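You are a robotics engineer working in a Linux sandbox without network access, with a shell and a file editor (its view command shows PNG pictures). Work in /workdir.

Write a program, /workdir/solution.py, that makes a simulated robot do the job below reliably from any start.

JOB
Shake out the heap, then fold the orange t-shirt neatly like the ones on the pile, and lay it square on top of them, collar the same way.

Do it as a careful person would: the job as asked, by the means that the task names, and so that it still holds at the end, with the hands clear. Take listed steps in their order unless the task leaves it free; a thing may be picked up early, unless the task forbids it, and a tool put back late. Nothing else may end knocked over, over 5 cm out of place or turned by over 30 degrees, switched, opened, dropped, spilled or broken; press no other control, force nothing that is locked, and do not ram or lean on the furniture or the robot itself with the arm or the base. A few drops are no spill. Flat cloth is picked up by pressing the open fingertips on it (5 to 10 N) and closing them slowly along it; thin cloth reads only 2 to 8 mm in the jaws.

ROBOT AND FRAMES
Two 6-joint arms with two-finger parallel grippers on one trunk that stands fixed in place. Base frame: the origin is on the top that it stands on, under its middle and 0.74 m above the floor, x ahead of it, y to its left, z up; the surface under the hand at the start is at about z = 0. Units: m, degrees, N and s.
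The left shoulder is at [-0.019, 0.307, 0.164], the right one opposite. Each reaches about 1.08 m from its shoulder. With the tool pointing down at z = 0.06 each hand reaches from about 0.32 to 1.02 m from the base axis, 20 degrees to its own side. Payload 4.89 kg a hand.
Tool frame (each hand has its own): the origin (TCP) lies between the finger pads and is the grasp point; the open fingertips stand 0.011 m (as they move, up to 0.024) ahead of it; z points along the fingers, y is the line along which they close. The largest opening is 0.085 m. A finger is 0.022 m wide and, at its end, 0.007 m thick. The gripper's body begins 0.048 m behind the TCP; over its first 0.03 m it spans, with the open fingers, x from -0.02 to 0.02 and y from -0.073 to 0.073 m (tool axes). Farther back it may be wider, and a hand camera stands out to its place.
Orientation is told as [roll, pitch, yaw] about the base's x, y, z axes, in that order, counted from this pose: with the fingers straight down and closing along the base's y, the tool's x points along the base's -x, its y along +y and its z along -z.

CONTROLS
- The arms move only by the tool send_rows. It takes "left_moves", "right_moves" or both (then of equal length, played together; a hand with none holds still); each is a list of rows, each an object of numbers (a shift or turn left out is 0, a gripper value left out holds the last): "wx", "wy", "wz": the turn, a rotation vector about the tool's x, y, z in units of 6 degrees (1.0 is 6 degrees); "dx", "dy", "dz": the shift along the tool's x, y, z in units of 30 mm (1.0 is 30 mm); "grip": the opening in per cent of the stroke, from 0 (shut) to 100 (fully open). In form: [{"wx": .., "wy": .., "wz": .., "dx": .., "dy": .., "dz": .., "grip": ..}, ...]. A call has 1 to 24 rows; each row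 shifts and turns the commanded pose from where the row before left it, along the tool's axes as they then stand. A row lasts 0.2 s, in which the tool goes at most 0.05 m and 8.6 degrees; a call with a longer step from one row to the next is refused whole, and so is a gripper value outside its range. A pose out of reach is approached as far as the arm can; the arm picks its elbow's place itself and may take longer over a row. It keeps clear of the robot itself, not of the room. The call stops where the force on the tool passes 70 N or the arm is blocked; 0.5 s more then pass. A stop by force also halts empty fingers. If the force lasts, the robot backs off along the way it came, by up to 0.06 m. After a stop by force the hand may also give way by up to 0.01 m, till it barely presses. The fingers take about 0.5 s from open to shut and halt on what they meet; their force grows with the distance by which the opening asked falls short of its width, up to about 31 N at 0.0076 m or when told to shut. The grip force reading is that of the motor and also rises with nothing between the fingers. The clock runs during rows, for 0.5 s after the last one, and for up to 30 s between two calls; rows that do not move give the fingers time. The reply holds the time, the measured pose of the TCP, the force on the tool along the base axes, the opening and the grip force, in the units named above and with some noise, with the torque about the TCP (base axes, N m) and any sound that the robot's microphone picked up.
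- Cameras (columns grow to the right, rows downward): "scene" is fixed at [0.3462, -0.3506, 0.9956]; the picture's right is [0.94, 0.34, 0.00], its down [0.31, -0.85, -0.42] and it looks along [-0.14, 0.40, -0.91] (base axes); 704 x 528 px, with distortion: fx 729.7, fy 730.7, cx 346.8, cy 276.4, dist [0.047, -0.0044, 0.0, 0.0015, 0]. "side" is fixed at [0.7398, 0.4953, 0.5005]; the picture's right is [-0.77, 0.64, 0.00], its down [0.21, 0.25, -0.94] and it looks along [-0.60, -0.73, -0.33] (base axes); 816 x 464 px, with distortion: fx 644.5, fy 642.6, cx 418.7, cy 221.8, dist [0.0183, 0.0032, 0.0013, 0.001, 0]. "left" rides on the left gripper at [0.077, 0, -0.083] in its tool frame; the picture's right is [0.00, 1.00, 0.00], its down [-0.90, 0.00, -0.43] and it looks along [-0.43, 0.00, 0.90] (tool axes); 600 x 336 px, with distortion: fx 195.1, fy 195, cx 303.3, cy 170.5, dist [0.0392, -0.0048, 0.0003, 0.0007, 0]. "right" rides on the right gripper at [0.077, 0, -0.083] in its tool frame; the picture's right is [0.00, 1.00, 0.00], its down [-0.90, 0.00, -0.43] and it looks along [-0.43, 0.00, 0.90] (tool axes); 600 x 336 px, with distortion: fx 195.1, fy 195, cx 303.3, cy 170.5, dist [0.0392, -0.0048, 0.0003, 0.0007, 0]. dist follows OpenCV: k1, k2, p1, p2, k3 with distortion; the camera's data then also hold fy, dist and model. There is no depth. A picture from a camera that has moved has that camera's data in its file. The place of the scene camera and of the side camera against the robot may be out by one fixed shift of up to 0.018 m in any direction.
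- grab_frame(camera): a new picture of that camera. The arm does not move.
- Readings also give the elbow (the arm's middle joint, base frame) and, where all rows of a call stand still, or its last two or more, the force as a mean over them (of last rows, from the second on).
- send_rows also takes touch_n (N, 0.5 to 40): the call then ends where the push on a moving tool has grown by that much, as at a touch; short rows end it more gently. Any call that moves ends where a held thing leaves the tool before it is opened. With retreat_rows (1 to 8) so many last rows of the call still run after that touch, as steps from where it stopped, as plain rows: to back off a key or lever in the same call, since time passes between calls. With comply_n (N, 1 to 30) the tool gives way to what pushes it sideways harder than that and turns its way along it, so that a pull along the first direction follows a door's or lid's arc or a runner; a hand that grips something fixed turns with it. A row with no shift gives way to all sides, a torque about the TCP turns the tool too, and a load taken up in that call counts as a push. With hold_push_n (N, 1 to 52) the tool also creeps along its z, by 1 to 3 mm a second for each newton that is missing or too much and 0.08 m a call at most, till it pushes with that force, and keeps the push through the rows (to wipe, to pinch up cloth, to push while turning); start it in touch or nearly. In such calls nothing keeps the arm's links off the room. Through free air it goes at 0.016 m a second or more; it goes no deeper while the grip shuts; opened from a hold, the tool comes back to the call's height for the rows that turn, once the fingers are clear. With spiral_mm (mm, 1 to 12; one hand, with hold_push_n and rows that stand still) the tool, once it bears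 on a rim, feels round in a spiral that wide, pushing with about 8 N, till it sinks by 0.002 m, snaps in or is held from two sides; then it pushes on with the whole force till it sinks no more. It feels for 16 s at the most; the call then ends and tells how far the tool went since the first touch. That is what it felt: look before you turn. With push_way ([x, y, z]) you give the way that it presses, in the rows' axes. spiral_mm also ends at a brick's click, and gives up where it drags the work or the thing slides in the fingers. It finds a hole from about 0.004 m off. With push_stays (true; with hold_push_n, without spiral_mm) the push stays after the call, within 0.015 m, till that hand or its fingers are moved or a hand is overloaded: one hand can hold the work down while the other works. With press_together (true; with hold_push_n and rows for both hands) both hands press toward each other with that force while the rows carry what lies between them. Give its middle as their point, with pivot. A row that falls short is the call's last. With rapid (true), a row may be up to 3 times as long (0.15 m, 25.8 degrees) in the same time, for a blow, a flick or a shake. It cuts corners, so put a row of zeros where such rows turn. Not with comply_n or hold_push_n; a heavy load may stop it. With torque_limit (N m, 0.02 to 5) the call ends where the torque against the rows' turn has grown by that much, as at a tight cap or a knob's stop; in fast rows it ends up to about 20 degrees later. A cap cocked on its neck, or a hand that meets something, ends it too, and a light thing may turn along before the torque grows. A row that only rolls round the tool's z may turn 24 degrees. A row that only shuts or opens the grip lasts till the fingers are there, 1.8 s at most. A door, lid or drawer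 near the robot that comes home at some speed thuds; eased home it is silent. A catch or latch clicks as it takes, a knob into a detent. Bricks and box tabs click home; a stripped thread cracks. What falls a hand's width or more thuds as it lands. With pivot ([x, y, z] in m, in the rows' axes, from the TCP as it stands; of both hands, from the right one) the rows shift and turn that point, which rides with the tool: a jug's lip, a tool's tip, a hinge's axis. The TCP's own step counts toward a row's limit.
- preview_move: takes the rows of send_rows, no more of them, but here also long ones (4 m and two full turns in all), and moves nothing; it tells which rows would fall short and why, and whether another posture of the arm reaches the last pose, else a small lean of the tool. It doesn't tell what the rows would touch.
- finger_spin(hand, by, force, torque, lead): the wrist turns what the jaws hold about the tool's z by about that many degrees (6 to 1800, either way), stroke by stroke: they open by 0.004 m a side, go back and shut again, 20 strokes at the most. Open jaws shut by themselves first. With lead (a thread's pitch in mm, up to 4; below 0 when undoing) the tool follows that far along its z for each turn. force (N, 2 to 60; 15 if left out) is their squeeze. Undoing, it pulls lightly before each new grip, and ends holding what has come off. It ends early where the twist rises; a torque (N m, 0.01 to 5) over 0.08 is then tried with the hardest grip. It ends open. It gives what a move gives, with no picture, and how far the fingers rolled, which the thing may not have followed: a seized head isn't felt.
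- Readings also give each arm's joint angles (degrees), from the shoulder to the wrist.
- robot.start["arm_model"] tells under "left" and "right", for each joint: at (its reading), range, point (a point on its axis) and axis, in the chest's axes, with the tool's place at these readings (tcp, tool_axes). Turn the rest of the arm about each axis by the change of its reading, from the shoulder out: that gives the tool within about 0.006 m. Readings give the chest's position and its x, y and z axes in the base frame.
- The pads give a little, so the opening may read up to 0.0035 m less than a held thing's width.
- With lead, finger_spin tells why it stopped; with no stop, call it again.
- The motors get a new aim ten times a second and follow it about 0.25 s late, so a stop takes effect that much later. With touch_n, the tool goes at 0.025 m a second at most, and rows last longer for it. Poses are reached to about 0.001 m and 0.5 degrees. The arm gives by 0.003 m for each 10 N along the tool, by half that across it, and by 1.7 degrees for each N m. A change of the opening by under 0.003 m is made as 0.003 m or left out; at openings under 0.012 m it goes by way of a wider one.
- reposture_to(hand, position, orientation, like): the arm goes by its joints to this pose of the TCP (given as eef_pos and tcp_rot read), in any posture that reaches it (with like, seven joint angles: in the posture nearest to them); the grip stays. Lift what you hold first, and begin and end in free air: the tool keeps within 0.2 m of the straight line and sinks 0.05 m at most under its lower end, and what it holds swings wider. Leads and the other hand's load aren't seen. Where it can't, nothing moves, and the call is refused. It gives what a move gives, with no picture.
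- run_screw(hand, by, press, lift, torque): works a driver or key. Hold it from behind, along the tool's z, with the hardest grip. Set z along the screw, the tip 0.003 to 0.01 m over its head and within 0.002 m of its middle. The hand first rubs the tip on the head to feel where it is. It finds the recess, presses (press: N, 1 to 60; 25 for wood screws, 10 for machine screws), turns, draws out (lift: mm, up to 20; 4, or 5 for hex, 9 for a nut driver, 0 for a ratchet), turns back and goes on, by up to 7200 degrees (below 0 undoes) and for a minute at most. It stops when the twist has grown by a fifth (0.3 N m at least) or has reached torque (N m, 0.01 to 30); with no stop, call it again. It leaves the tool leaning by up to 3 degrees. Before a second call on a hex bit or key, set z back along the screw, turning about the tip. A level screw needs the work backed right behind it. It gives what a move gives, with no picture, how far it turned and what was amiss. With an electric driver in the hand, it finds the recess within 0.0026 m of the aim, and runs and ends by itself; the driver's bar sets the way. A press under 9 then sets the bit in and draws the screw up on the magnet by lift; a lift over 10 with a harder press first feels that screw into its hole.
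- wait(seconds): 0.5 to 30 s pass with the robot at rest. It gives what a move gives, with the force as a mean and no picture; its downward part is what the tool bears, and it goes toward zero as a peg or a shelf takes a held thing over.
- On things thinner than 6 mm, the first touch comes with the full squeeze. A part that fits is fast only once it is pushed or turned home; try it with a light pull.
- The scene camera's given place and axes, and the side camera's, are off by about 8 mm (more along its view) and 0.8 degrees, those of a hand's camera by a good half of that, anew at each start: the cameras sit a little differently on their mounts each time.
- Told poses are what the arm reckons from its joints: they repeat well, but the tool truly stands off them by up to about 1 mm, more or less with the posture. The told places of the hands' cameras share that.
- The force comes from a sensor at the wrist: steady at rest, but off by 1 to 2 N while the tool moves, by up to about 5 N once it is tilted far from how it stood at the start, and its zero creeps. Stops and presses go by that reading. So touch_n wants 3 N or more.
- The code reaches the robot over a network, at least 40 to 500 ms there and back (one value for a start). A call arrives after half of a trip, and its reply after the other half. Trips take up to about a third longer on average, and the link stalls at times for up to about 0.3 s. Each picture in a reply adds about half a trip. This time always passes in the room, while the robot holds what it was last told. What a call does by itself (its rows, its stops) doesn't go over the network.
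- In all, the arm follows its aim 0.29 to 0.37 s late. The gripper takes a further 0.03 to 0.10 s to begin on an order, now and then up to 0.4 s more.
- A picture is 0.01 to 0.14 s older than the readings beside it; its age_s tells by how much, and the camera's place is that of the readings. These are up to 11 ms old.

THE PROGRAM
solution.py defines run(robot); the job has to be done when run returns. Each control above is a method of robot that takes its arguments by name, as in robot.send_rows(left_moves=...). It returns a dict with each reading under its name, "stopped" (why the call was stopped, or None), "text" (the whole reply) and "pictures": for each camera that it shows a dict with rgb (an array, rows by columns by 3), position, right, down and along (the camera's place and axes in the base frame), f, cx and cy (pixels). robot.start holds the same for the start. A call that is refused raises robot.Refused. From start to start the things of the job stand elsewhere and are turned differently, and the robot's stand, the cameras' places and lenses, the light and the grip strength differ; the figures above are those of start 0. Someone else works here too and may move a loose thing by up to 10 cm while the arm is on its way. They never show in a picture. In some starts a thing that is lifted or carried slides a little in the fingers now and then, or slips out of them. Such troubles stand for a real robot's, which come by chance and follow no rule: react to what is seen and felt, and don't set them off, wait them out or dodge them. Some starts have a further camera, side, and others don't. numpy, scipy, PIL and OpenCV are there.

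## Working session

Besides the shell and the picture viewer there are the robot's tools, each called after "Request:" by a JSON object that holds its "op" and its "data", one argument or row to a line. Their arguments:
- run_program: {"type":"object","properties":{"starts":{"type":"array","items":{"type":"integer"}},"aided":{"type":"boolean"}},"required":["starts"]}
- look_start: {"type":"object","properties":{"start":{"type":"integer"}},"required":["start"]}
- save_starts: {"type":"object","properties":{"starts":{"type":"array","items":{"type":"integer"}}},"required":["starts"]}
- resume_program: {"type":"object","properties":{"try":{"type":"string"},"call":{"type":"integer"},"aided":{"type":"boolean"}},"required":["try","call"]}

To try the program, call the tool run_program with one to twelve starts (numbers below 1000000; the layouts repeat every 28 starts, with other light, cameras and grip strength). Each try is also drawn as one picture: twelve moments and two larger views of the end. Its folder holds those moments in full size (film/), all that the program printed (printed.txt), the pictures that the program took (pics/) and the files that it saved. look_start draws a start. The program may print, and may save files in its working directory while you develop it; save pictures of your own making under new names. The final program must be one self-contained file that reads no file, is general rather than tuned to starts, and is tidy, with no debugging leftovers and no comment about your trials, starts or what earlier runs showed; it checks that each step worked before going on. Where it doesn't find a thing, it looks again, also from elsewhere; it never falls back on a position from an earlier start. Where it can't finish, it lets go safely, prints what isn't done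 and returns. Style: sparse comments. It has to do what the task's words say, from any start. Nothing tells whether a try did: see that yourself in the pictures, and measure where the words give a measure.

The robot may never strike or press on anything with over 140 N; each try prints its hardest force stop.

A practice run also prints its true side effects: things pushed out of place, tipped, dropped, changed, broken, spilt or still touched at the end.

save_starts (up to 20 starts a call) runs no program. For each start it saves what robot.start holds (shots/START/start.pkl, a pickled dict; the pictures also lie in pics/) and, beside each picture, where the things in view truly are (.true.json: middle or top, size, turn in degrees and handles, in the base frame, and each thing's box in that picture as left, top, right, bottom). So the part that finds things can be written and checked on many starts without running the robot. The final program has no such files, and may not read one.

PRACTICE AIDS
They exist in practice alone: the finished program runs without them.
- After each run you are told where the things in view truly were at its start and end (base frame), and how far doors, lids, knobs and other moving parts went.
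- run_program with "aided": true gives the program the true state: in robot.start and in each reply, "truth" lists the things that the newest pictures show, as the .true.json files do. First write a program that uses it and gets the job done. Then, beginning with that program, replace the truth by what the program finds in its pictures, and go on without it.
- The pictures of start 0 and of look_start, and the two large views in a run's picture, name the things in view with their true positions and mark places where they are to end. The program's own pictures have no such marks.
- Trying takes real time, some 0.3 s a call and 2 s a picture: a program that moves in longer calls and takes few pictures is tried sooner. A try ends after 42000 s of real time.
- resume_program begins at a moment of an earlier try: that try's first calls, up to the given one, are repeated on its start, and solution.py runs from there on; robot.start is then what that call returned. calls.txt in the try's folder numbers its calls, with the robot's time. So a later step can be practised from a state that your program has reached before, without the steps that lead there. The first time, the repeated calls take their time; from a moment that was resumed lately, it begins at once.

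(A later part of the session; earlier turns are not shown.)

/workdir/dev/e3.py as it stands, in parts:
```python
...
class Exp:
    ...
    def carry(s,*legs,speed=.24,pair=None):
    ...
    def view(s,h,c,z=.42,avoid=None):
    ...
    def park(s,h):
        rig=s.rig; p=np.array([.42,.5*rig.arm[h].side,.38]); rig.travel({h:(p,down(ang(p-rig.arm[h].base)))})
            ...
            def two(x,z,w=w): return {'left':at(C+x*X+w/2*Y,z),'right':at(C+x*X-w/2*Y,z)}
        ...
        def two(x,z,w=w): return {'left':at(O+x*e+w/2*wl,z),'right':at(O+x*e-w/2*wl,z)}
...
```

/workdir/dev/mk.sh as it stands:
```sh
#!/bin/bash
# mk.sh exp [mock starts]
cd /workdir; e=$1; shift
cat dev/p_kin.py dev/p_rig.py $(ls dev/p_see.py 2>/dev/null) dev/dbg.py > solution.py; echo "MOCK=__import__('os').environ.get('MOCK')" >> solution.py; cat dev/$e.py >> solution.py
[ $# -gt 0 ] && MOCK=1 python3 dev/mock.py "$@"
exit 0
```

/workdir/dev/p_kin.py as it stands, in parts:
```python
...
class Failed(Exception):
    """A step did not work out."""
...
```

```bash
cd /workdir && cat dev/p_kin.py dev/p_rig.py dev/p_see.py
```

```text
import numpy as np
import cv2
from scipy import ndimage, optimize
from scipy.spatial.transform import Rotation

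HANDS = ("left", "right")
OTHER = {"left": "right", "right": "left"}
UP = np.array([0.0, 0.0, 1.0])
TOOL_DOWN = np.diag([-1.0, 1.0, -1.0])


class Failed(Exception):
    """A step did not work out."""


def unit(v):
    v = np.asarray(v, float)
    return v / max(np.linalg.norm(v), 1e-9)


def at(xy, z=0.0):
    return np.array([xy[0], xy[1], z], float)


def heading(degrees):
    return np.array([np.cos(np.radians(degrees)), np.sin(np.radians(degrees)), 0.0])


def spin(axis, degrees):
    return Rotation.from_rotvec(unit(axis) * np.radians(degrees)).as_matrix()


def turn_between(a, b):
    return np.degrees(np.arccos(np.clip((np.trace(a.T @ b) - 1) / 2, -1, 1)))


def tool(fingers, jaw):
    """Tool axes with the fingers along one direction, closing along the other."""
    z = unit(fingers)
    y = unit(jaw - z * (z @ jaw))
    return np.column_stack([np.cross(y, z), y, z])


def blend(a, b, t):
    turn = Rotation.from_matrix(a[1].T @ b[1]).as_rotvec()
    return a[0] + (b[0] - a[0]) * t, a[1] @ Rotation.from_rotvec(turn * t).as_matrix()


# ---------------------------------------------------------------- kinematics

def gaps(a, b):
    """Distances between two lists of capsules (start, end, radius)."""
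    p, d = a[:, None, :3], (a[:, 3:6] - a[:, :3])[:, None]
    q, e = b[None, :, :3], (b[:, 3:6] - b[:, :3])[None]
    r = p - q
    dd, ee, de = (d * d).sum(2) + 1e-9, (e * e).sum(2) + 1e-9, (d * e).sum(2)
    dr, er = (d * r).sum(2), (e * r).sum(2)
    s = np.clip((de * er - dr * ee) / (dd * ee - de * de + 1e-12), 0, 1)
    t = np.clip((de * s + er) / ee, 0, 1)
    s = np.clip((de * t - dr) / dd, 0, 1)
    return np.linalg.norm(r + d * s[..., None] - e * t[..., None], axis=2) - a[:, None, 6] - b[None, :, 6]


def capsules(*items):
    return np.array([[*a, *b, r] for a, b, r in items], float).reshape(-1, 7)


MAST = capsules(((0, 0, 0), (0, 0, 0.04), 0.05), ((0.045, 0, 0.08), (-0.1, 0, 0.08), 0.035),
                ((-0.01, 0, 0.1), (-0.2, 0, 1.0), 0.03), ((-0.19, -0.04, 1.0), (-0.19, 0.04, 1.0), 0.07))


class Arm:
    UPPER, FORE, OFFSET, WRIST, HAND = 0.425, 0.392, 0.134, 0.1, 0.242

    def __init__(self, model, chest):
        self.base = np.array(model["point"][0]) + chest
        self.side = np.sign(self.base[1])
        self.low, self.high = np.delete(np.array(model["range"], float), 2, 0).T

    def _plane(self, pan):
        out = heading(-self.side * pan)
        return out, self.side * np.array([out[1], -out[0], 0.0])

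    def chain(self, q):
        out, inward = self._plane(q[0])
        angles = np.radians([q[1], q[1] + q[2], q[1] + q[2] - q[3] + 90, q[1] + q[2] - q[3] + 180])
        upper, fore, link, normal = np.outer(np.sin(angles), out) + np.outer(np.cos(angles), UP)
        elbow = self.base + 0.007 * inward + self.UPPER * upper
        wrist1 = elbow + self.FORE * fore
        wrist2 = wrist1 + (self.OFFSET - 0.007) * inward
        wrist3 = wrist2 + self.WRIST * link
        bend, roll = np.radians(q[4]), np.radians(q[5])
        z = normal * np.sin(bend) + inward * np.cos(bend)
        across = inward * np.sin(bend) - normal * np.cos(bend)
        x = -link * np.cos(roll) + across * np.sin(roll)
        y = self.side * (link * np.sin(roll) + across * np.cos(roll)) * -1
        return inward, link, elbow, wrist1, wrist2, wrist3, wrist3 + self.HAND * z, np.column_stack([x, y, z])

    def pose(self, q):
        return self.chain(q)[-2:]

    def solve(self, p, axes, margin=3.0):
        """Joint angles with the elbow up, or None."""
        z = axes[:, 2]
        centre = p - self.HAND * z - self.base
        radius = np.hypot(centre[0], centre[1])
        if radius < self.OFFSET + 0.03:
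            return None
        pan = -self.side * np.degrees(np.arctan2(centre[1], centre[0])) - np.degrees(np.arcsin(self.OFFSET / radius))
        out, inward = self._plane(pan)
        bend = np.degrees(np.arccos(np.clip(z @ inward, -1, 1)))
        if not 14 < bend < 166:
            return None
        slope = np.arctan2(z @ out, z[2]) % (2 * np.pi) - np.pi / 2
        link = np.sin(slope) * out + np.cos(slope) * UP
        r, h = centre @ out - self.WRIST * np.sin(slope), centre[2] - self.WRIST * np.cos(slope)
        c = (r * r + h * h - self.UPPER ** 2 - self.FORE ** 2) / (2 * self.UPPER * self.FORE)
        if abs(c) > 0.985:
            return None
        elbow = np.arccos(c)
        lift = np.arctan2(r, h) - np.arctan2(self.FORE * np.sin(elbow), self.UPPER + self.FORE * c)
        across = unit(inward - z * (z @ inward))
        roll = np.arctan2(axes[:, 0] @ across, -axes[:, 0] @ link)
        q = np.array([pan, *np.degrees([lift, elbow, lift + elbow - slope + np.pi / 2]), bend, np.degrees(roll)])
        return q if np.all(q > self.low + margin) and np.all(q < self.high - margin) else None

    def body(self, q, opening=0.085):
        inward, link, elbow, wrist1, wrist2, wrist3, p, axes = self.chain(q)
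        x, y, z = axes.T
        spread = (0.015 + 0.4 * opening) * y
        return capsules(
            (at(self.base, 0.0), at(self.base, 0.17), 0.072),
            (self.base, self.base + 0.15 * inward, 0.064),
            (self.base + 0.138 * inward, elbow + 0.131 * inward, 0.056),
            (elbow + 0.14 * inward, elbow, 0.064),
            (elbow, wrist1, 0.045),
            (wrist1 - 0.01 * inward, wrist2, 0.046),
            (wrist2 - 0.015 * link, wrist3, 0.046),
            (wrist3 - 0.015 * z, p - 0.11 * z, 0.048),
            (p + 0.088 * x - 0.1 * z, p + 0.03 * x - 0.12 * z, 0.025),
            (p - 0.06 * z + spread, p - 0.06 * z - spread, 0.026),
            (p + opening / 2 * y, p - opening / 2 * y, 0.012))

    def room(self, q, opening=0.085, things=MAST, floor=0.0):
        """Least clearance of this arm from itself, the table and the given capsules."""
        body = self.body(q, opening)
        own = min(gaps(body[:3], body[5:]).min(), gaps(body[3:5], body[7:]).min() + 0.02)
        table = (np.minimum(body[3:10, 2], body[3:10, 5]) - body[3:10, 6]).min() - floor
        return min(own, gaps(body[2:], things).min(), table + 0.015)


# -------------------------------------------------------------------- motion

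class Rig:
    """Both arms: checked paths are queued as poses and sent as rows."""

    def __init__(self, robot):
        self.robot = robot
        chest = np.array(robot.start["chest position"])
        self.arm = {h: Arm(robot.start["arm_model"][h], chest) for h in HANDS}
        self.queue, self.rapid = [], False
        self.things = MAST
        self.random = np.random.default_rng(0)
        self._read(robot.start)
        self.grip = {h: 100.0 * min(self.opening(h) / 0.085, 1) for h in HANDS}

    def _read(self, reply):
        self.reply = reply
        self.pose = {h: (np.array(reply[h + "_eef_pos"], float),
                         Rotation.from_euler("xyz", reply[h + "_tcp_rot"], degrees=True).as_matrix() @ TOOL_DOWN)
                     for h in HANDS}
        self.sent = dict(self.pose)
        self.q = {h: np.delete(np.array(reply[h + "_joint angles"], float), 2) for h in HANDS}

    def opening(self, hand):
        return self.reply[hand + "_opening"]

    def force(self, hand):
        return np.array(self.reply[hand + "_wrist_force"], float)

    def place(self, hand):
        return self.pose[hand][0].copy()

    def room(self, q, moving=HANDS, extra=None):
        things = self.things if extra is None else np.vstack([self.things, extra])
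        width = {h: self.grip[h] * 0.00085 for h in HANDS}
        between = gaps(*(self.arm[h].body(q[h], width[h]) for h in HANDS)).min()
        return min(between, *(self.arm[h].room(q[h], width[h], things) for h in moving))

    def joints(self, poses, least=0.005):
        """Joint angles of both arms for these poses, or None where out of reach or too tight."""
        q = dict(self.q)
        for h, pose in poses.items():
            q[h] = self.arm[h].solve(*pose)
            if q[h] is None:
                return None
        return q if self.room(q, tuple(poses)) > least else None

    def _push(self, steps, rapid):
        if rapid != self.rapid:
            self.send()
        self.rapid = rapid
        for poses, q in steps:
            self.pose, self.q = {**self.pose, **poses}, q
            self.queue.append({h: (*pose, self.grip[h]) for h, pose in poses.items()})

    def send(self, **options):
        """Play what is queued; tells why it stopped early, if it did."""
        queue, self.queue = self.queue, []
        calls = -(-len(queue) // 24)
        for k in range(calls):
            chunk = queue[k * len(queue) // calls:(k + 1) * len(queue) // calls]
            moves = {}
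            for h in HANDS:
                if not any(h in step for step in chunk):
                    continue
                p, axes = self.sent[h]
                moves[h + "_moves"] = rows = []
                for step in chunk:
                    row = {"dx": 0.0}
                    if h in step:
                        shift = axes.T @ (step[h][0] - p) / 0.03
                        turn = Rotation.from_matrix(axes.T @ step[h][1]).as_rotvec(degrees=True) / 6
                        p, axes, grip = step[h]
                        row = dict(zip(("dx", "dy", "dz", "wx", "wy", "wz", "grip"), map(float, (*shift, *turn, grip))))
                    rows.append(row)
            if self.rapid:
                options["rapid"] = True
            self._read(self.robot.send_rows(**moves, **options))
            if self.reply["stopped"]:
                return self.reply["stopped"]
        return None

    @staticmethod
    def _spaced(samples, step, turn):
        """Pick evenly spaced samples (poses, joints) so that no row is too long."""
        cost = [max(max(np.linalg.norm(b[0][h][0] - a[0][h][0]) / step, turn_between(a[0][h][1], b[0][h][1]) / turn,
                        np.abs(b[1][h] - a[1][h]).max() / (turn + 8)) for h in b[0])
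                for a, b in zip(samples, samples[1:])]
        total = np.concatenate([[0], np.cumsum(np.maximum(cost, 1e-6))])
        count = max(int(np.ceil(total[-1] - 1e-6)), 1)
        picked = []
        for place in np.interp(np.linspace(0, total[-1], count + 1)[1:], total, np.arange(len(total))):
            k = min(int(place), len(samples) - 2)
            a, b, t = samples[k], samples[k + 1], place - k
            picked.append(({h: blend(a[0][h], b[0][h], t) for h in b[0]}, {h: a[1][h] + t * (b[1][h] - a[1][h]) for h in HANDS}))
        return picked

    def trace(self, waypoints, start=None, least=0.005):
        """Samples along straight lines through the waypoints ({hand: pose}), or None."""
        here = start or {h: self.pose[h] for h in waypoints[0]}
        samples = [(here, self.q if start is None else self.joints(start, least))]
        if samples[0][1] is None:
            return None
        least = min(least, self.room(samples[0][1], tuple(here)) - 0.002)
        for goal in waypoints:
            count = 1 + int(max(np.linalg.norm(goal[h][0] - here[h][0]) / 0.03 + turn_between(goal[h][1], here[h][1]) / 8 for h in goal))
            for k in range(1, count + 1):
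                poses = {h: blend(here[h], goal[h], k / count) for h in goal}
                q = self.joints(poses, least)
                if q is None or max(np.abs(q[h] - samples[-1][1][h]).max() for h in HANDS) > 45:
                    return None
                samples.append((poses, q))
            here = goal
        return samples

    def glide(self, *waypoints, speed=0.24):
        samples = self.trace(waypoints)
        if samples is None:
            raise Failed("no clear path")
        rapid = speed > 0.245
        self._push(self._spaced(samples, speed * 0.2, 20 if rapid else 8.2), rapid)

    def travel(self, goals, avoid=None, speed=0.5):
        """Move in joint space round all obstacles to the given poses."""
        end = self.joints(goals)
        if end is None:
            raise Failed("pose out of reach")
        moving = tuple(goals)

        def room(q):
            return min(self.room(q, moving, avoid), *(self.arm[h].pose(q[h])[0][2] - 0.04 for h in moving))

        least = min(0.03, room(self.q) - 0.004, room(end) - 0.004)

        def leg(a, b):
            count = 2 + int(max(np.abs(b[h] - a[h]).max() for h in moving) / 3)
            path = [{h: a[h] + (b[h] - a[h]) * k / count for h in HANDS} for k in range(1, count + 1)]
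            return path if all(room(q) > least for q in path[count // 2::-1] + path[count // 2:]) else None

        path = leg(self.q, end)
        for attempt in range(600):
            if path:
                break
            via = [dict(self.q), dict(self.q)]
            for h in moving:
                detour = self.random.normal(size=6) * (8 + attempt / 12) * np.array([1, 1, 1, 1, 0.5, 0.5])
                for q, t in zip(via, np.sort(self.random.uniform(0, 1, 2))):
                    q[h] = np.clip(self.q[h] + t * (end[h] - self.q[h]) + detour, self.arm[h].low + 5, self.arm[h].high - 5)
                    q[h][2], q[h][4] = max(q[h][2], 22), np.clip(q[h][4], 20, 160)
            if all(room(q) > least for q in via):
                first = leg(self.q, via[0])
                last = first and leg(via[1], end)
                middle = last and leg(*via)
                path = middle and first + middle + last
        if not path:
            raise Failed("no way round")
        samples = [({h: self.arm[h].pose(q[h]) for h in moving}, q) for q in [self.q] + path]
        samples[0], samples[-1] = ({h: self.pose[h] for h in moving}, self.q), (goals, end)
        rapid = speed > 0.245
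        self._push(self._spaced(samples, speed * 0.2, 20 if rapid else 8.2), rapid)

    def pause(self, rows, hands=HANDS):
        self._push([({h: self.pose[h] for h in hands}, self.q)] * rows, self.rapid)

    def look(self, camera):
        self.send()
        return self.robot.grab_frame(camera=camera)["pictures"][camera]

    def strain(self, hand, pose, things):
        """How awkward a pose is, with its joint angles; infinite where it cannot be taken."""
        arm = self.arm[hand]
        q = arm.solve(*pose, margin=6)
        if q is None:
            return np.inf, None
        room = arm.room(q, self.grip[hand] * 0.00085, things)
        if room < 0.008:
            return np.inf, None
        short = np.array([(0.035 - room) / 0.012, (36 - q[2]) / 8, (abs(q[4] - 90) - 50) / 10, (abs(q[5]) - 145) / 12])
        return (np.maximum(short, 0) ** 2).sum(), q

    def _tilts(self, hand, path, others):
        """The cheapest way to lean the tool along a path of upright poses."""
        arm = self.arm[hand]
        layer = [(0.0, self.pose[hand], self.q[hand], None)]
        for (p, axes), other in zip(path, others):
            out = unit(at(p - arm.base))
            things = self.things if other is None else np.vstack([self.things, other])
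            before = np.array([node[2] for node in layer])
            spent = np.array([node[0] for node in layer])
            fresh = []
            for sideways in (0, -25, 25):
                for tilt in range(-36, 121, 12):
                    pose = p, spin(np.cross(out, UP), tilt) @ spin(out, sideways) @ axes
                    cost, q = self.strain(hand, pose, things)
                    if q is not None:
                        total = spent + (((before - q) / 35) ** 2).sum(1)
                        cost += ((tilt / 50) ** 2 + (sideways / 35) ** 2) * (4 if p[2] < 0.12 else 1)
                        fresh.append((total.min() + cost, pose, q, layer[total.argmin()]))
            if not fresh:
                return None
            layer = fresh
        node, nodes = min(layer, key=lambda n: n[0]), []
        while node[3] is not None:
            nodes.insert(0, node)
            node = node[3]
        return nodes

    def steer(self, paths, speed=0.24):
        """Follow paths of upright poses, leaning each tool as far as reach and room ask."""
        count = len(next(iter(paths.values())))
        for order in (list(paths), list(paths)[::-1]):
            plan = {}
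            for h in order:
                o = OTHER[h]
                if o in plan:
                    others = [self.arm[o].body(node[2], 0.02) for node in plan[o]]
                else:
                    others = [None if o in paths else self.arm[o].body(self.q[o])] * count
                plan[h] = self._tilts(h, paths[h], others)
                if plan[h] is None:
                    break
            else:
                waypoints = [{h: plan[h][k][1] for h in paths} for k in range(count)]
                if self.trace(waypoints):
                    return self.glide(*waypoints, speed=speed)
        raise Failed("no clear path")


# -------------------------------------------------------------------- vision

CELL = 0.003
GRID = np.stack(np.meshgrid(np.arange(-0.3, 1.1, CELL), np.arange(-0.9, 0.9, CELL), indexing="ij"), -1)


def cell(xy):
    return np.clip(np.round((np.asarray(xy)[..., :2] - GRID[0, 0]) / CELL).astype(int), 0, np.array(GRID.shape[:2]) - 1)


def sample(image, xy):
    index = cell(xy)
    return image[index[..., 0], index[..., 1]]


def project(pic, points):
    """Pixels of base-frame points, and their depth."""
    d = points - np.asarray(pic["position"])
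    depth = d @ np.asarray(pic["along"])
    x, y = (d @ np.asarray(pic[k]) / np.maximum(depth, 1e-3) for k in ("right", "down"))
    k1, k2, p1, p2, k3 = pic.get("dist", np.zeros(5))
    r2 = np.minimum(x * x + y * y, 4.0)
    gain = 1 + r2 * (k1 + r2 * (k2 + r2 * k3))
    u = (x * gain + 2 * p1 * x * y + p2 * (r2 + 2 * x * x)) * pic["f"] + pic["cx"]
    v = (y * gain + 2 * p2 * x * y + p1 * (r2 + 2 * y * y)) * pic.get("fy", pic["f"]) + pic["cy"]
    bad = (depth < 0.01) | (r2 >= 4)
    return np.where(bad, -9, u).astype(np.float32), np.where(bad, -9, v).astype(np.float32), depth


def warmth(rgb):
    r, b = rgb[..., 0].astype(np.float32), rgb[..., 2].astype(np.float32)
    return (r - b) / (r + b + 40)


def flatten(pic, z=0.0, image=None):
    u, v, _ = project(pic, np.dstack([GRID, np.full(GRID.shape[:2], z)]))
    return cv2.remap(pic["rgb"] if image is None else image, u, v, cv2.INTER_LINEAR)
```

```bash
cd /workdir && cat dev/e3.py dev/dbg.py dev/mock.py dev/u.py dev/show.py
```

```text
def down(yaw): return spin(UP,yaw)@TOOL_DOWN
def ang(v): return np.degrees(np.arctan2(v[1],v[0]))
def tip_ahead(w): return 0.024-0.0575+np.sqrt(0.0575**2-(max(w,.01)/2-0.005)**2)
PAR=dict(first='sleeve',width=55,inset=.018,push=7,sinset=.018,wf=.135,fw=70,finset=.022,drag=.08,rows=5)
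VAR={1:dict(),5:dict(first='top'),6:dict(inset=.03,sinset=.03,fw=85,finset=.03),7:dict(first='top',width=70,inset=.02),8:dict(width=40,inset=.012,sinset=.012,drag=.14),
 9:dict(first='side'),11:dict(push=10,rows=3),24:dict(push=5),16:dict(first='side',width=70,inset=.035),22:dict(sinset=.008,finset=.015,drag=.14),2:dict(),26:dict(first='top')}
class Exp:
    def __init__(s,robot):
        s.L=layout(robot); s.robot=Spy(robot); s.rig=Rig(s.robot); s.P=dict(PAR,**VAR.get(s.L,{})); print('layout',s.L,s.P)
        s.up={}
        s.C=np.array([.31,-.02,0])+(np.array([0,.06,0]) if s.L in(2,3,10,15,26) else 0)
    def T(s): return np.array(s.robot.tr['own_corners']+[s.robot.tr['neck']])
    def fingers(s,grips,rows=3):
        s.rig.grip.update(grips); s.rig.pause(rows,tuple(grips))
    def carry(s,*legs,speed=.24,pair=None):
        rig=s.rig; hands=list(legs[0]); here={h:rig.place(h) for h in hands}; paths={h:[] for h in hands}
        def bearing(pos,h): return ang(pos['left']-pos['right']) if len(hands)==2 else ang(pos[h]-rig.arm[h].base)
        pts=[]
        for leg in legs:
            n=1+int(max(np.linalg.norm(np.array(leg[h])-here[h]) for h in hands)/.13)
            pts+=[{h:here[h]+(np.array(leg[h])-here[h])*k/n for h in hands} for k in range(1,n+1)]; here=pts[-1]
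        for h in hands:
            yaw=ang(-s.up[h][:,0]); now=bearing({k:rig.place(k) for k in hands},h)
            for k,pos in enumerate(pts):
                wish=bearing(pos,h)+((180 if h=='left' else 0) if len(hands)==2 else 0)
                base=ang(pos[h]-rig.arm[h].base); wish=(wish-base+180)%360-180+base; yaw=(yaw-base+180)%360-180+base
                if len(hands)==2 or pair is None: yaw+=np.clip(wish-yaw,-30,30)
                paths[h].append((pos[h],down(yaw)))
        rig.steer(paths,speed)
        for h in hands: s.up[h]=paths[h][-1][1]
    def go(s,*a,**k):
        s.carry(*a,**k); st=s.rig.send()
        if st: raise Failed(st)
    def grasp_poses(s,spots,z=.02):
        rig=s.rig; opts={}
        for h,(p,xdir) in spots.items():
            opts[h]=[]
            for flip in (0,180):
                for yaw in (0,-15,15,-30,30):
                    up=down(ang(-xdir)+flip+yaw)
                    for tilt in (0,-12,12,-24,24,-36,36):
                        pose=(at(p,z),spin(up[:,1],tilt)@up); c,q=rig.strain(h,pose,rig.things)
                        if q is not None and rig.arm[h].solve(at(p,z+.07),pose[1],8) is not None:
                            c+=(yaw/18)**2+(tilt/18)**2+((3*(flip>0)) if len(spots)==2 else (q[5]/120)**2)
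                            opts[h].append((c,pose,up))
            opts[h].sort(key=lambda o:o[0])
        import itertools
        combos=sorted(itertools.product(*[opts[h][:25] for h in spots]),key=lambda c:sum(o[0] for o in c))
        for c in combos:
            poses={h:o[1] for h,o in zip(spots,c)}
            if rig.joints(poses,.012) and rig.joints({h:(p+.07*UP,R) for h,(p,R) in poses.items()},.012):
                for h,o in zip(spots,c): s.up[h]=o[2]
                return poses
        raise Failed('no grasp pose')
    def pinch(s,spots,width=None,z=0,push=None):
        rig=s.rig; width=width or s.P['width']
        for h in spots: rig.grip[h]=width/.85
        low=z+tip_ahead(width/1000)+.005
        poses=s.grasp_poses(spots,low)
        rig.travel({h:(p+.06*UP,R) for h,(p,R) in poses.items()}); rig.glide(poses,speed=.2); rig.send()
        rig.pause(2,tuple(spots))
        n=s.P['rows']
        for k in range(n): s.fingers({h:width/.85*(1-(k+1)/n) for h in spots},1)
        rig.send(hold_push_n=push or s.P['push'])
    def view(s,h,c,z=.42,avoid=None):
        rig=s.rig; best=[]
        for yaw in (0,-30,30,-60,60):
            a=ang(at(c)-rig.arm[h].base)+yaw
            for back in (.0,.12,.22):
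                cam=at(c,z+.08)-back*heading(a)
                R=spin(heading(a-90),np.degrees(np.arctan2(back,z+.08))-15)@down(a)
                pose=(cam-R@[.077,0,-.083],R); cost,q=rig.strain(h,pose,np.vstack([rig.things,rig.arm[OTHER[h]].body(rig.q[OTHER[h]])]+([avoid] if avoid is not None else [])))
                if q is not None: best.append((cost+(yaw/50)**2+(back/.15)**2,pose))
        rig.grip[h]=100
        rig.travel({h:min(best,key=lambda b:b[0])[1]},avoid=avoid); return rig.look(h)
    def park(s,h):
        rig=s.rig; p=np.array([.42,.5*rig.arm[h].side,.38]); rig.travel({h:(p,down(ang(p-rig.arm[h].base)))})
    def shake(s,hands,n=2,amp=.13):
        rig=s.rig; top={h:rig.pose[h] for h in hands}
        for k in range(n):
            rig.glide({h:(p-amp*UP,R) for h,(p,R) in top.items()},speed=.72); rig.pause(1,hands); rig.glide(top,speed=.72); rig.pause(1,hands)
    def trail(s,h):
        d=heading(55*s.rig.arm[h].side); C=s.C
        s.carry({h:at(s.rig.place(h),.15)},{h:at(C-.02*d,.84)},speed=.4); s.shake((h,))
        s.carry({h:at(C-.16*d,.78)},{h:at(C+.36*d,.26)},{h:at(C+.45*d,.24)},speed=.3)
        o=OTHER[h]; pic=s.view(o,C-.1*d,avoid=capsules((at(C-.1*d),s.rig.place(h),.07)))
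        s.rig.look('side')
        m=flatten(pic,.005,warmth(pic['rgb']))>.27
        m&=(np.abs((GRID-C[:2])@np.array([-d[1],d[0]]))<.22)&((GRID-C[:2])@d[:2]>-.36)
        lab,n=ndimage.label(m); pts=GRID[lab==1+np.argmax(np.bincount(lab.ravel())[1:])] if n else None
        if MOCK: return C-.1*d,-d
        dist=np.linalg.norm(pts-s.rig.place(h)[:2],axis=1); tip=pts[dist>dist.max()-.006].mean(0)
        near=pts[np.linalg.norm(pts-tip,axis=1)<.05].mean(0); out=unit(at(tip-near)); print('tip',tip,out)
        return at(tip),out
    def stretch(s,mid,line,w):
        rig=s.rig; f0=None
        for k in range(9):
            s.carry({'left':mid+w/2*line,'right':mid-w/2*line}) if k==0 else rig.glide({h:(mid+w/2*line*rig.arm[h].side,rig.pose[h][1]) for h in HANDS})
            rig.pause(2); st=rig.send()
            if st: raise Failed(st)
            f=(rig.force('right')-rig.force('left'))@line/2
            if f0 is None: f0=f
            print('stretch %.3f %.2f'%(w,f-f0))
            if f-f0>1.0 or MOCK and k==1: return w
            w+=.03
        return w
    def run(s):
        rig=s.rig; P=s.P; C=s.C; X=heading(0); Y=heading(90)
        rig.travel({h:(p,spin(heading(ang(p-rig.arm[h].base)-90),-10)@down(ang(p-rig.arm[h].base))) for h in HANDS for p in [np.array([.36,.2*rig.arm[h].side,.45])]})
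        for h in HANDS: rig.look(h)
        s.park('right')
        c=np.array(s.robot.tr['centre']); h='left'
        if P['first']=='sleeve': s.pinch({h:(s.T()[2]-[0,.015,0],X)},70)
        else:
            h='right'; s.park('left')
            g=at(c+[.02,-.02,0],.128) if P['first']=='top' else at(c+[.095,0,0],.04)
            rig.grip[h]=60; pose=s.grasp_poses({h:(g,Y)},g[2])[h]
            rig.travel({h:(at(g,.2),pose[1])}); rig.glide({h:pose}); s.fingers({h:0}); rig.send()
            tip,out=s.trail(h); o=OTHER[h]
            s.pinch({o:(tip-P['inset']*out,np.cross(UP,out))})
            s.fingers({h:100}); s.park(h); h=o
        tip,out=s.trail(h); o=OTHER[h]
        s.pinch({o:(tip-P['inset']*out,np.cross(UP,out))})
        for rnd in range(3):
            d=np.linalg.norm(rig.place('left')-rig.place('right')); print('apart',d)
            mid=at(C+.05*X,.62)
            w=min(d,.66) if rnd==0 else .42
            s.carry({h:rig.place(h)+.1*UP for h in HANDS},{'left':mid+w/2*Y,'right':mid-w/2*Y},speed=.35); 
            w=s.stretch(mid,Y,w)-.04
            s.carry({'left':mid+w/2*Y,'right':mid-w/2*Y}); s.shake(HANDS); rig.look('side'); rig.look('left')
            T=s.T(); ell=mid[2]-T[:,2].min() if not MOCK else .5
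            def two(x,z,w=w): return {'left':at(C+x*X+w/2*Y,z),'right':at(C+x*X-w/2*Y,z)}
            s.go(two(-.1,ell+.02),two(.1,ell-.17),two(.22,ell-.21))
            for c in ('left','right','side'): rig.look(c)
            T=s.T()
            if (T[:2,2].max()<.04 and not MOCK) or (MOCK and rnd==1):
                s.go(two(.16,.2,.3),two(.14,.1,.26)); s.fingers({'left':70,'right':70}); s.carry(two(.14,.22,.3)); s.park('right')
                s.view('left',C-.05*X); rig.look('side'); break
            k=2+np.argmin(T[2:4,0]+T[2:4,2]); h=min(HANDS,key=lambda h:np.linalg.norm(rig.place(h)-T[k])); o=OTHER[h]
            sd=rig.arm[h].side
            s.go({h:at(C+.12*X+.17*sd*Y,.1),o:at(C+.22*X-.3*sd*Y,.25)}); s.fingers({h:70}); s.carry({h:rig.place(h)+.12*UP})
            s.view(h,C-.05*X); rig.look('side'); T=s.T()
            out=unit(at(T[k]-np.array(s.robot.tr['centre'])))
            s.pinch({h:((T[k] if not MOCK else C-.08*X)-.025*out,np.cross(UP,out))})
        # hem
        T=s.T(); a,b=sorted(T[:2],key=lambda p:-p[1])
        if MOCK: a,b=C-.08*X+.23*Y,C-.08*X-.23*Y
        line=unit(at(a-b)); inn=np.cross(line,UP)
        s.pinch({'left':(a-.022*line+P['inset']*inn,line),'right':(b+.022*line+P['inset']*inn,-line)})
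        e=heading(25); wl=np.cross(UP,e); O=C-.165*e+.03*wl; w=.41
        def two(x,z,w=w): return {'left':at(O+x*e+w/2*wl,z),'right':at(O+x*e-w/2*wl,z)}
        s.carry({h:rig.place(h)+.1*UP for h in HANDS},two(.2,.74),speed=.35); s.shake(HANDS); rig.look('side'); rig.look('left')
        s.go(two(.06,.69),two(-P['drag']+.1,.63),two(.28,.42),two(.55,.2))
        for c in ('left','right','side'): rig.look(c)
        s.go(two(.4,.28))
        for c in ('left','right','side'): rig.look(c)
        n=(s.T()[4]-O)@e if not MOCK else 0; print('neck at',n)
        s.go(two(n+.25,.2),two(n+.085,.04)); s.fingers({'left':50,'right':50}); s.carry(two(n+.085,.15)); s.park('right')
        s.view('left',C); rig.look('side')
        T=s.T()
        if not MOCK:
            a,b=sorted(T[:2],key=lambda p:-(p@wl)); wl=unit(at(a-b)); e=np.cross(wl,UP); O=at(T[4]); O=O+wl*(((a+b)/2-O)@wl)/2
        print('O',O,'e',ang(e))
        for sd in (1,-1):
            wf=P['wf']; i=P['sinset']
            g={'left':(.335,.235-i),'right':(.13,.285-i)}
            s.pinch({h:(O+x*e+sd*y*wl,e*rig.arm[h].side) for h,(x,y) in g.items()},push=None)
            s.go(*[{h:at(O+x*e+sd*(wf+(y-wf)*np.cos(t))*wl,.03+.012*t/np.pi+.75*(y-wf)*np.sin(t)) for h,(x,y) in g.items()} for t in np.linspace(0,np.pi,7)[1:]],speed=.16)
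            s.fingers({'left':45,'right':45}); rig.send(); s.carry({h:rig.place(h)+.1*UP for h in HANDS}); s.park('right')
            s.view('left',C); rig.look('side')
        s.pinch({h:(O+(.015+P['finset'])*e+.115*wl*rig.arm[h].side,wl*rig.arm[h].side) for h in HANDS},P['fw'],z=.005)
        w=.225
        def two(x,z): return {'left':at(O+x*e+w/2*wl,z),'right':at(O+x*e-w/2*wl,z)}
        s.go(two(.06,.12),two(.25,.36),two(.3,.45)); rig.look('side'); rig.look('left')
        pile=[t for t in s.robot.start['truth'] if t['name'].startswith('folded')][0]
        e=heading(pile['yaw']+90); wl=np.cross(UP,e); O=at(pile['centre'])
        s.go(two(-.13,.46),two(-.13,.39),two(.05,.2),two(.16,.075),speed=.2); rig.look('side')
        s.fingers({'left':50,'right':50}); rig.send(); s.carry(two(.18,.2)); s.park('right'); s.view('left',O); rig.look('side'); rig.look('scene')
def run(robot): Exp(robot).run()

import time as _time, sys as _sys
class Spy:
    def __init__(s,r): s.r=r; s.start=r.start; s.Refused=r.Refused; s.t0=_time.time(); s.n=0; s.last=r.start; s.tr=None; s._truth(r.start,False)
    def _truth(s,q,show=True):
        for t in q.get('truth') or []:
            if t['name'].startswith('orange'):
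                s.tr=t
                if show: print('      T',t['own_corners'],t['neck'],'open',t['lies_open'],'top',t['top_z'])
    def __getattr__(s,name):
        def f(**kw):
            q=getattr(s.r,name)(**kw); s.n+=1
            if 'time_s' in q:
                s.last=q
                n=len(kw.get('left_moves') or kw.get('right_moves') or [])
                print('%3d %s%d%s t=%.1f r=%.0f'%(s.n,name[:4],n,''.join(' '+k[:5] for k in kw if 'moves' not in k),q['time_s'],_time.time()-s.t0),q['stopped'] or '',*['|%s %.3f %.3f %.3f F%.1f,%.1f,%.1f o%.1f'%(h[0],*q[h+'_eef_pos'],*q[h+'_wrist_force'],1000*q[h+'_opening']) for h in HANDS],flush=True)
                ex=[l for l in q['text'].split('\n') if l and not l.startswith(('time_s','left','right','chest'))]
                if ex: print('      X',ex)
                s._truth(q,False)
            else:
                print('%3d %s %s'%(s.n,name,kw.get('camera','')),flush=True); s._truth(q,kw.get('camera') in HANDS)
            return q
        return f
def layout(robot):
    p=robot.start['pictures']['scene']['position']
    return SCENES.get((round(float(p[0]),3),round(float(p[1]),3)))
SCENES= {(0.346, -0.351): 0, (0.103, 0.036): 1, (0.164, 0.147): 2, (0.252, 0.204): 3, (0.195, 0.125): 4, (0.154, -0.013): 5, (0.026, -0.054): 6, (0.112, -0.074): 7, (0.216, -0.228): 8, (-0.011, -0.061): 9, (0.293, -0.027): 10, (0.133, -0.217): 11, (0.113, -0.026): 12, (0.203, -0.27): 13, (0.073, 0.008): 14, (0.179, 0.087): 15, (0.068, -0.098): 16, (0.178, -0.18): 17, (0.079, 0.101): 18, (0.096, -0.004): 19, (0.178, -0.202): 20, (-0.046, 0.027): 21, (0.677, -0.298): 22, (-0.019, -0.132): 23, (0.209, -0.203): 24, (0.087, -0.16): 25, (0.122, 0.018): 26, (0.076, -0.147): 27}
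import pickle,sys,numpy as np
from scipy.spatial.transform import Rotation
class Mock:
    class Refused(Exception): pass
    def __init__(s,i,G):
        s.start=pickle.load(open(f'/workdir/shots/{i}/start.pkl','rb')); s.G=G
        import json
        s.start['truth']=json.load(open(f'/workdir/shots/{i}/pics/000_scene.true.json'))['things']
        s.arm={h:G['Arm'](s.start['arm_model'][h],np.array(s.start['chest position'])) for h in G['HANDS']}
        s.st=dict(s.start); s.st['text']=''
        s.hook=None
    def pose(s,h): return np.array(s.st[h+'_eef_pos']),Rotation.from_euler('xyz',s.st[h+'_tcp_rot'],degrees=True).as_matrix()@np.diag([-1.,1,-1])
    def send_rows(s,**kw):
        st=dict(s.st); k=3 if kw.get('rapid') else 1
        for h in ('left','right'):
            rows=kw.get(h+'_moves')
            if not rows: continue
            assert len(rows)<=24
            n=len(rows); p,R=s.pose(h)
            for r in rows:
                d=np.array([r.get(a,0) for a in('dx','dy','dz')])*.03; w=np.array([r.get(a,0) for a in('wx','wy','wz')])*6
                assert np.linalg.norm(d)<=.05*k and np.linalg.norm(w)<=8.6*k,(h,d,w,k)
                p=p+R@d; R=R@Rotation.from_rotvec(w,degrees=True).as_matrix()
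                q=s.arm[h].solve(p,R,0); assert q is not None,(h,p)
                if 'grip' in r:
                    assert 0<=r['grip']<=100
                    st[h+'_opening']=max(r['grip']*.00085,.004)
            st[h+'_eef_pos']=list(p); st[h+'_tcp_rot']=list(Rotation.from_matrix(R@np.diag([-1.,1,-1])).as_euler('xyz',degrees=True)); st[h+'_joint angles']=list(np.insert(q,2,0))
        st['time_s']+=n*.2+.9; s.st=st
        if s.hook: s.hook(s)
        return s.st
    def wait(s,seconds):
        s.st=dict(s.st); s.st['time_s']+=seconds+.4; return s.st
    def grab_frame(s,camera):
        s.st['time_s']+=.6
        p=dict(s.start['pictures'][camera])
        if camera in('left','right'):
            c,R=s.pose(camera); p['position']=c+R@[.077,0,-.083]; p['right']=R@[0,1,0]; p['down']=R@[-.903,0,-.4295]; p['along']=R@[-.4295,0,.903]
        return {'pictures':{camera:p},'truth':s.st['truth']}
if __name__=='__main__':
    G={}; exec(compile(open('/workdir/solution.py').read(),'solution.py','exec'),G)
    for i in sys.argv[1:]: G['run'](Mock(int(i),G))
import pickle,json,numpy as np,cv2,glob,os
def project(p,P):
    P=np.asarray(P,float); d=P-np.asarray(p['position'])
    z=d@np.asarray(p['along']); zz=np.where(z>1e-3,z,1e-3)
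    x=d@np.asarray(p['right'])/zz; y=d@np.asarray(p['down'])/zz
    k1,k2,p1,p2,k3=p['dist']; r2=x*x+y*y
    ok=(z>1e-3)&(r2<4.0)
    f=1+k1*r2+k2*r2*r2+k3*r2**3
    u=(x*f+2*p1*x*y+p2*(r2+2*x*x))*p['f']+p['cx']; v=(y*f+p1*(r2+2*y*y)+2*p2*x*y)*p['fy']+p['cy']
    return np.where(ok,u,-1e4),np.where(ok,v,-1e4)
def ortho(p,x0=-0.6,x1=1.1,y0=-1.0,y1=1.0,res=0.003,z=0):
    xs=np.arange(x1,x0,-res); ys=np.arange(y1,y0,-res)
    X,Y=np.meshgrid(xs,ys,indexing='ij')
    u,v=project(p,np.stack([X,Y,X*0+z],-1))
    return cv2.remap(p['rgb'],u.astype('f4'),v.astype('f4'),cv2.INTER_LINEAR)
def grid(im,x0=-0.6,x1=1.1,y0=-1.0,y1=1.0,res=0.003):
    im=im.copy()
    for x in np.arange(-1,1.3,.2):
        r=int((x1-x)/res); cv2.line(im,(0,r),(im.shape[1],r),(0,200,0),1); cv2.putText(im,'%.1f'%x,(2,r-2),0,.4,(255,255,0))
    for y in np.arange(-1.2,1.3,.2):
        c=int((y1-y)/res); cv2.line(im,(c,0),(c,im.shape[0]),(0,200,0),1); cv2.putText(im,'%.1f'%y,(c+2,12),0,.4,(255,255,0))
    return im
def loadpic(f):
    p=json.load(open(f[:-4]+'.json')); p['rgb']=cv2.imread(f)[...,::-1].copy()
    for k in ['position','right','down','along','dist']: p[k]=np.array(p[k],float)
    return p
def save(f,im): cv2.imwrite(f,im[...,::-1])
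def tile(ims,n):
    h=max(i.shape[0] for i in ims); w=max(i.shape[1] for i in ims)
    o=np.zeros((h*((len(ims)+n-1)//n),w*n,3),np.uint8)
    for k,i in enumerate(ims): o[k//n*h:k//n*h+i.shape[0],k%n*w:k%n*w+i.shape[1]]=i
    return o
import sys
from u import *
# show.py out ncols scale files...
out,n,sc=sys.argv[1],int(sys.argv[2]),float(sys.argv[3]); ims=[]
for f in sys.argv[4:]:
    im=cv2.imread(f)[...,::-1]; k=sc*336/im.shape[0] if sc>0 else -sc
    im=cv2.resize(im,None,fx=k,fy=k,interpolation=cv2.INTER_AREA if k<1 else cv2.INTER_CUBIC)
    t=f.split('/'); cv2.putText(im,(t[1].split('_')[-1] if len(t)>2 else '')+' '+t[-1][:-4],(4,16),0,.5,(255,255,0),1); ims.append(im)
save('v/'+out+'.jpg',tile(ims,n))
```

View /workdir/start0/pics/000_scene.png

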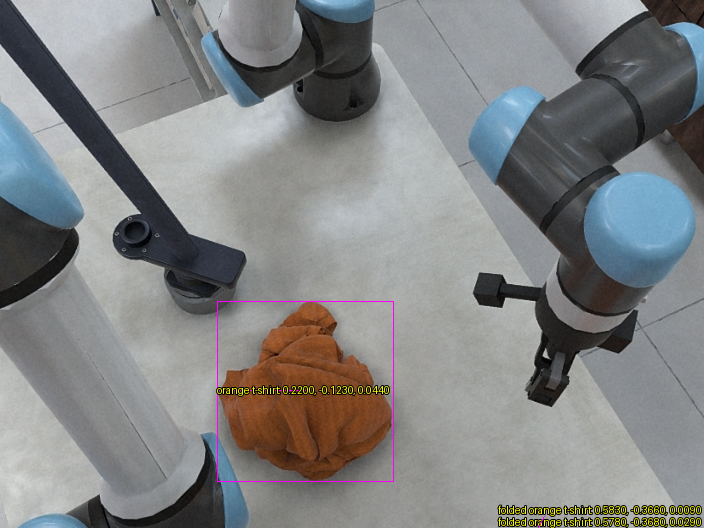

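View /workdir/start0/pics/000_side.png

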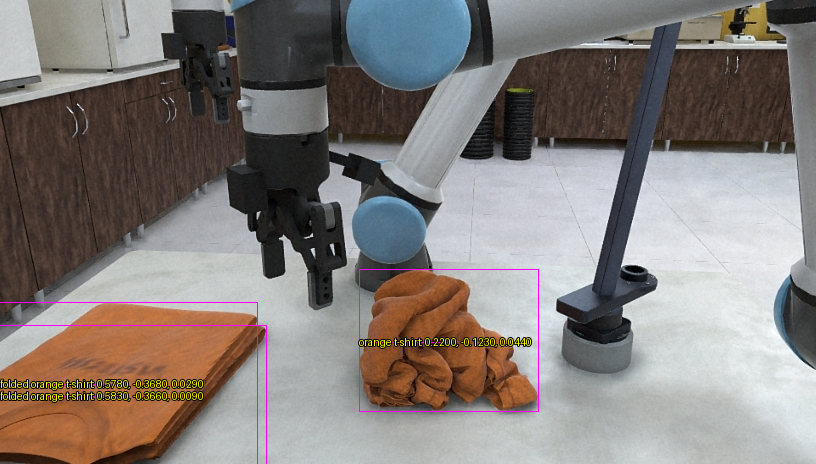

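```bash
cd /workdir && dev/mk.sh e3 1 2>&1 | tail -25; dev/mk.sh e3 2 2>&1 | tail -25
```

```text
 87 send2 t=152.1 r=4  |l 0.133 0.057 0.026 F0.0,0.0,0.0 o70.0 |r 0.230 -0.151 0.026 F0.0,0.0,0.0 o70.0
 88 send7 hold_ t=154.4 r=4  |l 0.133 0.057 0.026 F0.0,0.0,0.0 o4.0 |r 0.230 -0.151 0.026 F0.0,0.0,0.0 o4.0
 89 send13 t=157.9 r=4  |l 0.372 0.166 0.450 F0.0,0.0,0.0 o4.0 |r 0.467 -0.038 0.450 F0.0,0.0,0.0 o4.0
 90 grab_frame side
 91 grab_frame left
      T [[0.28, -0.051, 0.004], [0.225, -0.144, 0.002], [0.188, 0.022, 0.012], [0.311, -0.116, 0.001]] [0.12, -0.178, 0.005] open 0.12 top 0.144
 92 send14 t=162.8 r=4  |l 0.381 -0.388 0.459 F0.0,0.0,0.0 o4.0 |r 0.558 -0.521 0.459 F0.0,0.0,0.0 o4.0
 93 send15 t=166.7 r=4  |l 0.544 -0.210 0.075 F0.0,0.0,0.0 o4.0 |r 0.731 -0.336 0.075 F0.0,0.0,0.0 o4.0
 94 grab_frame side
 95 send3 t=168.8 r=4  |l 0.544 -0.210 0.075 F0.0,0.0,0.0 o42.5 |r 0.731 -0.336 0.075 F0.0,0.0,0.0 o42.5
 96 send3 t=170.3 r=4  |l 0.555 -0.194 0.200 F0.0,0.0,0.0 o42.5 |r 0.742 -0.320 0.200 F0.0,0.0,0.0 o42.5
Traceback (most recent call last):
  File "/workdir/dev/mock.py", line 42, in <module>
    for i in sys.argv[1:]: G['run'](Mock(int(i),G))
                           ~~~~~~~~^^^^^^^^^^^^^^^^
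  File "solution.py", line 624, in run
    def run(robot): Exp(robot).run()
                    ~~~~~~~~~~~~~~^^
  File "solution.py", line 623, in run
    s.fingers({'left':50,'right':50}); rig.send(); s.carry(two(.18,.2)); s.park('right'); s.view('left',O); rig.look('side'); rig.look('scene')
                                                                                          ~~~~~~^^^^^^^^^^
  File "solution.py", line 520, in view
    rig.travel({h:min(best,key=lambda b:b[0])[1]},avoid=avoid); return rig.look(h)
                  ~~~^^^^^^^^^^^^^^^^^^^^^^^^
ValueError: min() iterable argument is empty
      T [[0.28, 0.02, 0.004], [0.225, -0.073, 0.002], [0.188, 0.093, 0.012], [0.311, -0.046, 0.001]] [0.12, -0.108, 0.005] open 0.12 top 0.144
 62 grab_frame side
neck at 0
 63 send9 t=106.7 r=2  |l 0.138 0.219 0.040 F0.0,0.0,0.0 o4.0 |r 0.311 -0.152 0.040 F0.0,0.0,0.0 o4.0
 64 send6 t=108.8 r=2  |l 0.138 0.219 0.150 F0.0,0.0,0.0 o42.5 |r 0.311 -0.152 0.150 F0.0,0.0,0.0 o42.5
 65 send11 rapid t=111.9 r=2  |l 0.339 -0.004 0.400 F0.0,0.0,0.0 o85.0 |r 0.420 -0.500 0.380 F0.0,0.0,0.0 o42.5
 66 grab_frame left
      T [[0.28, 0.02, 0.004], [0.225, -0.073, 0.002], [0.188, 0.093, 0.012], [0.311, -0.046, 0.001]] [0.12, -0.108, 0.005] open 0.12 top 0.144
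 67 grab_frame side
O [ 0.14778067 -0.00254278  0.        ] e 25.000000000000004
Traceback (most recent call last):
  File "/workdir/dev/mock.py", line 42, in <module>
    for i in sys.argv[1:]: G['run'](Mock(int(i),G))
                           ~~~~~~~~^^^^^^^^^^^^^^^^
  File "solution.py", line 624, in run
    def run(robot): Exp(robot).run()
                    ~~~~~~~~~~~~~~^^
  File "solution.py", line 612, in run
    s.pinch({h:(O+x*e+sd*y*wl,e*rig.arm[h].side) for h,(x,y) in g.items()},push=None)
    ~~~~~~~^^^^^^^^^^^^^^^^^^^^^^^^^^^^^^^^^^^^^^^^^^^^^^^^^^^^^^^^^^^^^^^^^^^^^^^^^^
  File "solution.py", line 504, in pinch
    poses=s.grasp_poses(spots,low)
  File "solution.py", line 499, in grasp_poses
    raise Failed('no grasp pose')
Failed: no grasp pose
```

```bash
cd /workdir && grep -h "open" runs/005_start24/printed.txt | awk '{print $(NF-3),$(NF-2),$(NF-1),$NF}' | tr '\n' ';'; echo; python3 - <<'E'
import re
s=open('dev/e3.py').read()
s=s.replace("s.carry(two(.18,.2)); s.park('right'); s.view('left',O)","s.carry(two(.18,.2)); s.park('left'); s.view('right',O)")
s=s.replace("+(np.array([0,.06,0]) if s.L in(2,3,10,15,26) else 0)","+(np.array([.04,.02,0]) if s.L in(2,3,10,15,26) else 0)")
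open('dev/e3.py','w').write(s)
E
for i in 1 2 5 6 7 8 9 11 16 22 24 26; do echo == $i; dev/mk.sh e3 $i 2>&1 | tail -9 | grep -v "^      T" | grep -A1 -E "in run$|Failed|Error" | tail -4| cut -c1-200; done
```

```text
open 0.07 top 1.028;open 0.07 top 1.028;open 0.07 top 1.028;open 0.07 top 1.025;open 0.07 top 1.025;open 0.07 top 1.025;open 0.13 top 0.589;open 0.13 top 0.589;
== 1
== 2
== 5
== 6
    s.pinch({h:(O+x*e+sd*y*wl,e*rig.arm[h].side) for h,(x,y) in g.items()},push=None)
--
    raise Failed('no grasp pose')
Failed: no grasp pose
== 7
    s.pinch({h:(O+x*e+sd*y*wl,e*rig.arm[h].side) for h,(x,y) in g.items()},push=None)
--
    raise Failed('no grasp pose')
Failed: no grasp pose
== 8
    s.pinch({h:(O+x*e+sd*y*wl,e*rig.arm[h].side) for h,(x,y) in g.items()},push=None)
--
    raise Failed('no grasp pose')
Failed: no grasp pose
== 9
== 11
== 16
    s.pinch({h:(O+x*e+sd*y*wl,e*rig.arm[h].side) for h,(x,y) in g.items()},push=None)
--
    raise Failed('no grasp pose')
Failed: no grasp pose
== 22
    s.pinch({h:(O+x*e+sd*y*wl,e*rig.arm[h].side) for h,(x,y) in g.items()},push=None)
--
    raise Failed('no grasp pose')
Failed: no grasp pose
== 24
== 26
```

```bash
cd /workdir && python3 - <<'E'
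s=open('dev/e3.py').read()
s=s.replace("        raise Failed('no grasp pose')","        print(spots,{h:len(o) for h,o in opts.items()})\n        raise Failed('no grasp pose')")
open('dev/e3.py','w').write(s)
E
for i in 6 7 8 16 22; do echo == $i; dev/mk.sh e3 $i 2>&1 | grep -E "^\{|^O " | cut -c1-330; done
```

```text
== 6
O [ 0.14778067 -0.06254278  0.        ] e 25.000000000000004
{'left': (array([0.36475703, 0.26482743, 0.        ]), array([0.90630779, 0.42261826, 0.        ])), 'right': (array([0.15783302, 0.22350608, 0.        ]), array([-0.90630779, -0.42261826, -0.        ]))} {'left': 52, 'right': 62}
== 7
O [ 0.14778067 -0.06254278  0.        ] e 25.000000000000004
{'left': (array([0.35968561, 0.27570313, 0.        ]), array([0.90630779, 0.42261826, 0.        ])), 'right': (array([0.1527616 , 0.23438177, 0.        ]), array([-0.90630779, -0.42261826, -0.        ]))} {'left': 49, 'right': 62}
== 8
O [ 0.14778067 -0.06254278  0.        ] e 25.000000000000004
{'left': (array([0.3571499 , 0.28114097, 0.        ]), array([0.90630779, 0.42261826, 0.        ])), 'right': (array([0.15022589, 0.23981962, 0.        ]), array([-0.90630779, -0.42261826, -0.        ]))} {'left': 48, 'right': 62}
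== 16
O [ 0.14778067 -0.06254278  0.        ] e 25.000000000000004
{'left': (array([0.35968561, 0.27570313, 0.        ]), array([0.90630779, 0.42261826, 0.        ])), 'right': (array([0.1527616 , 0.23438177, 0.        ]), array([-0.90630779, -0.42261826, -0.        ]))} {'left': 49, 'right': 62}
== 22
O [ 0.14778067 -0.06254278  0.        ] e 25.000000000000004
{'left': (array([0.35545943, 0.28476621, 0.        ]), array([0.90630779, 0.42261826, 0.        ])), 'right': (array([0.14853542, 0.24344485, 0.        ]), array([-0.90630779, -0.42261826, -0.        ]))} {'left': 48, 'right': 62}
```

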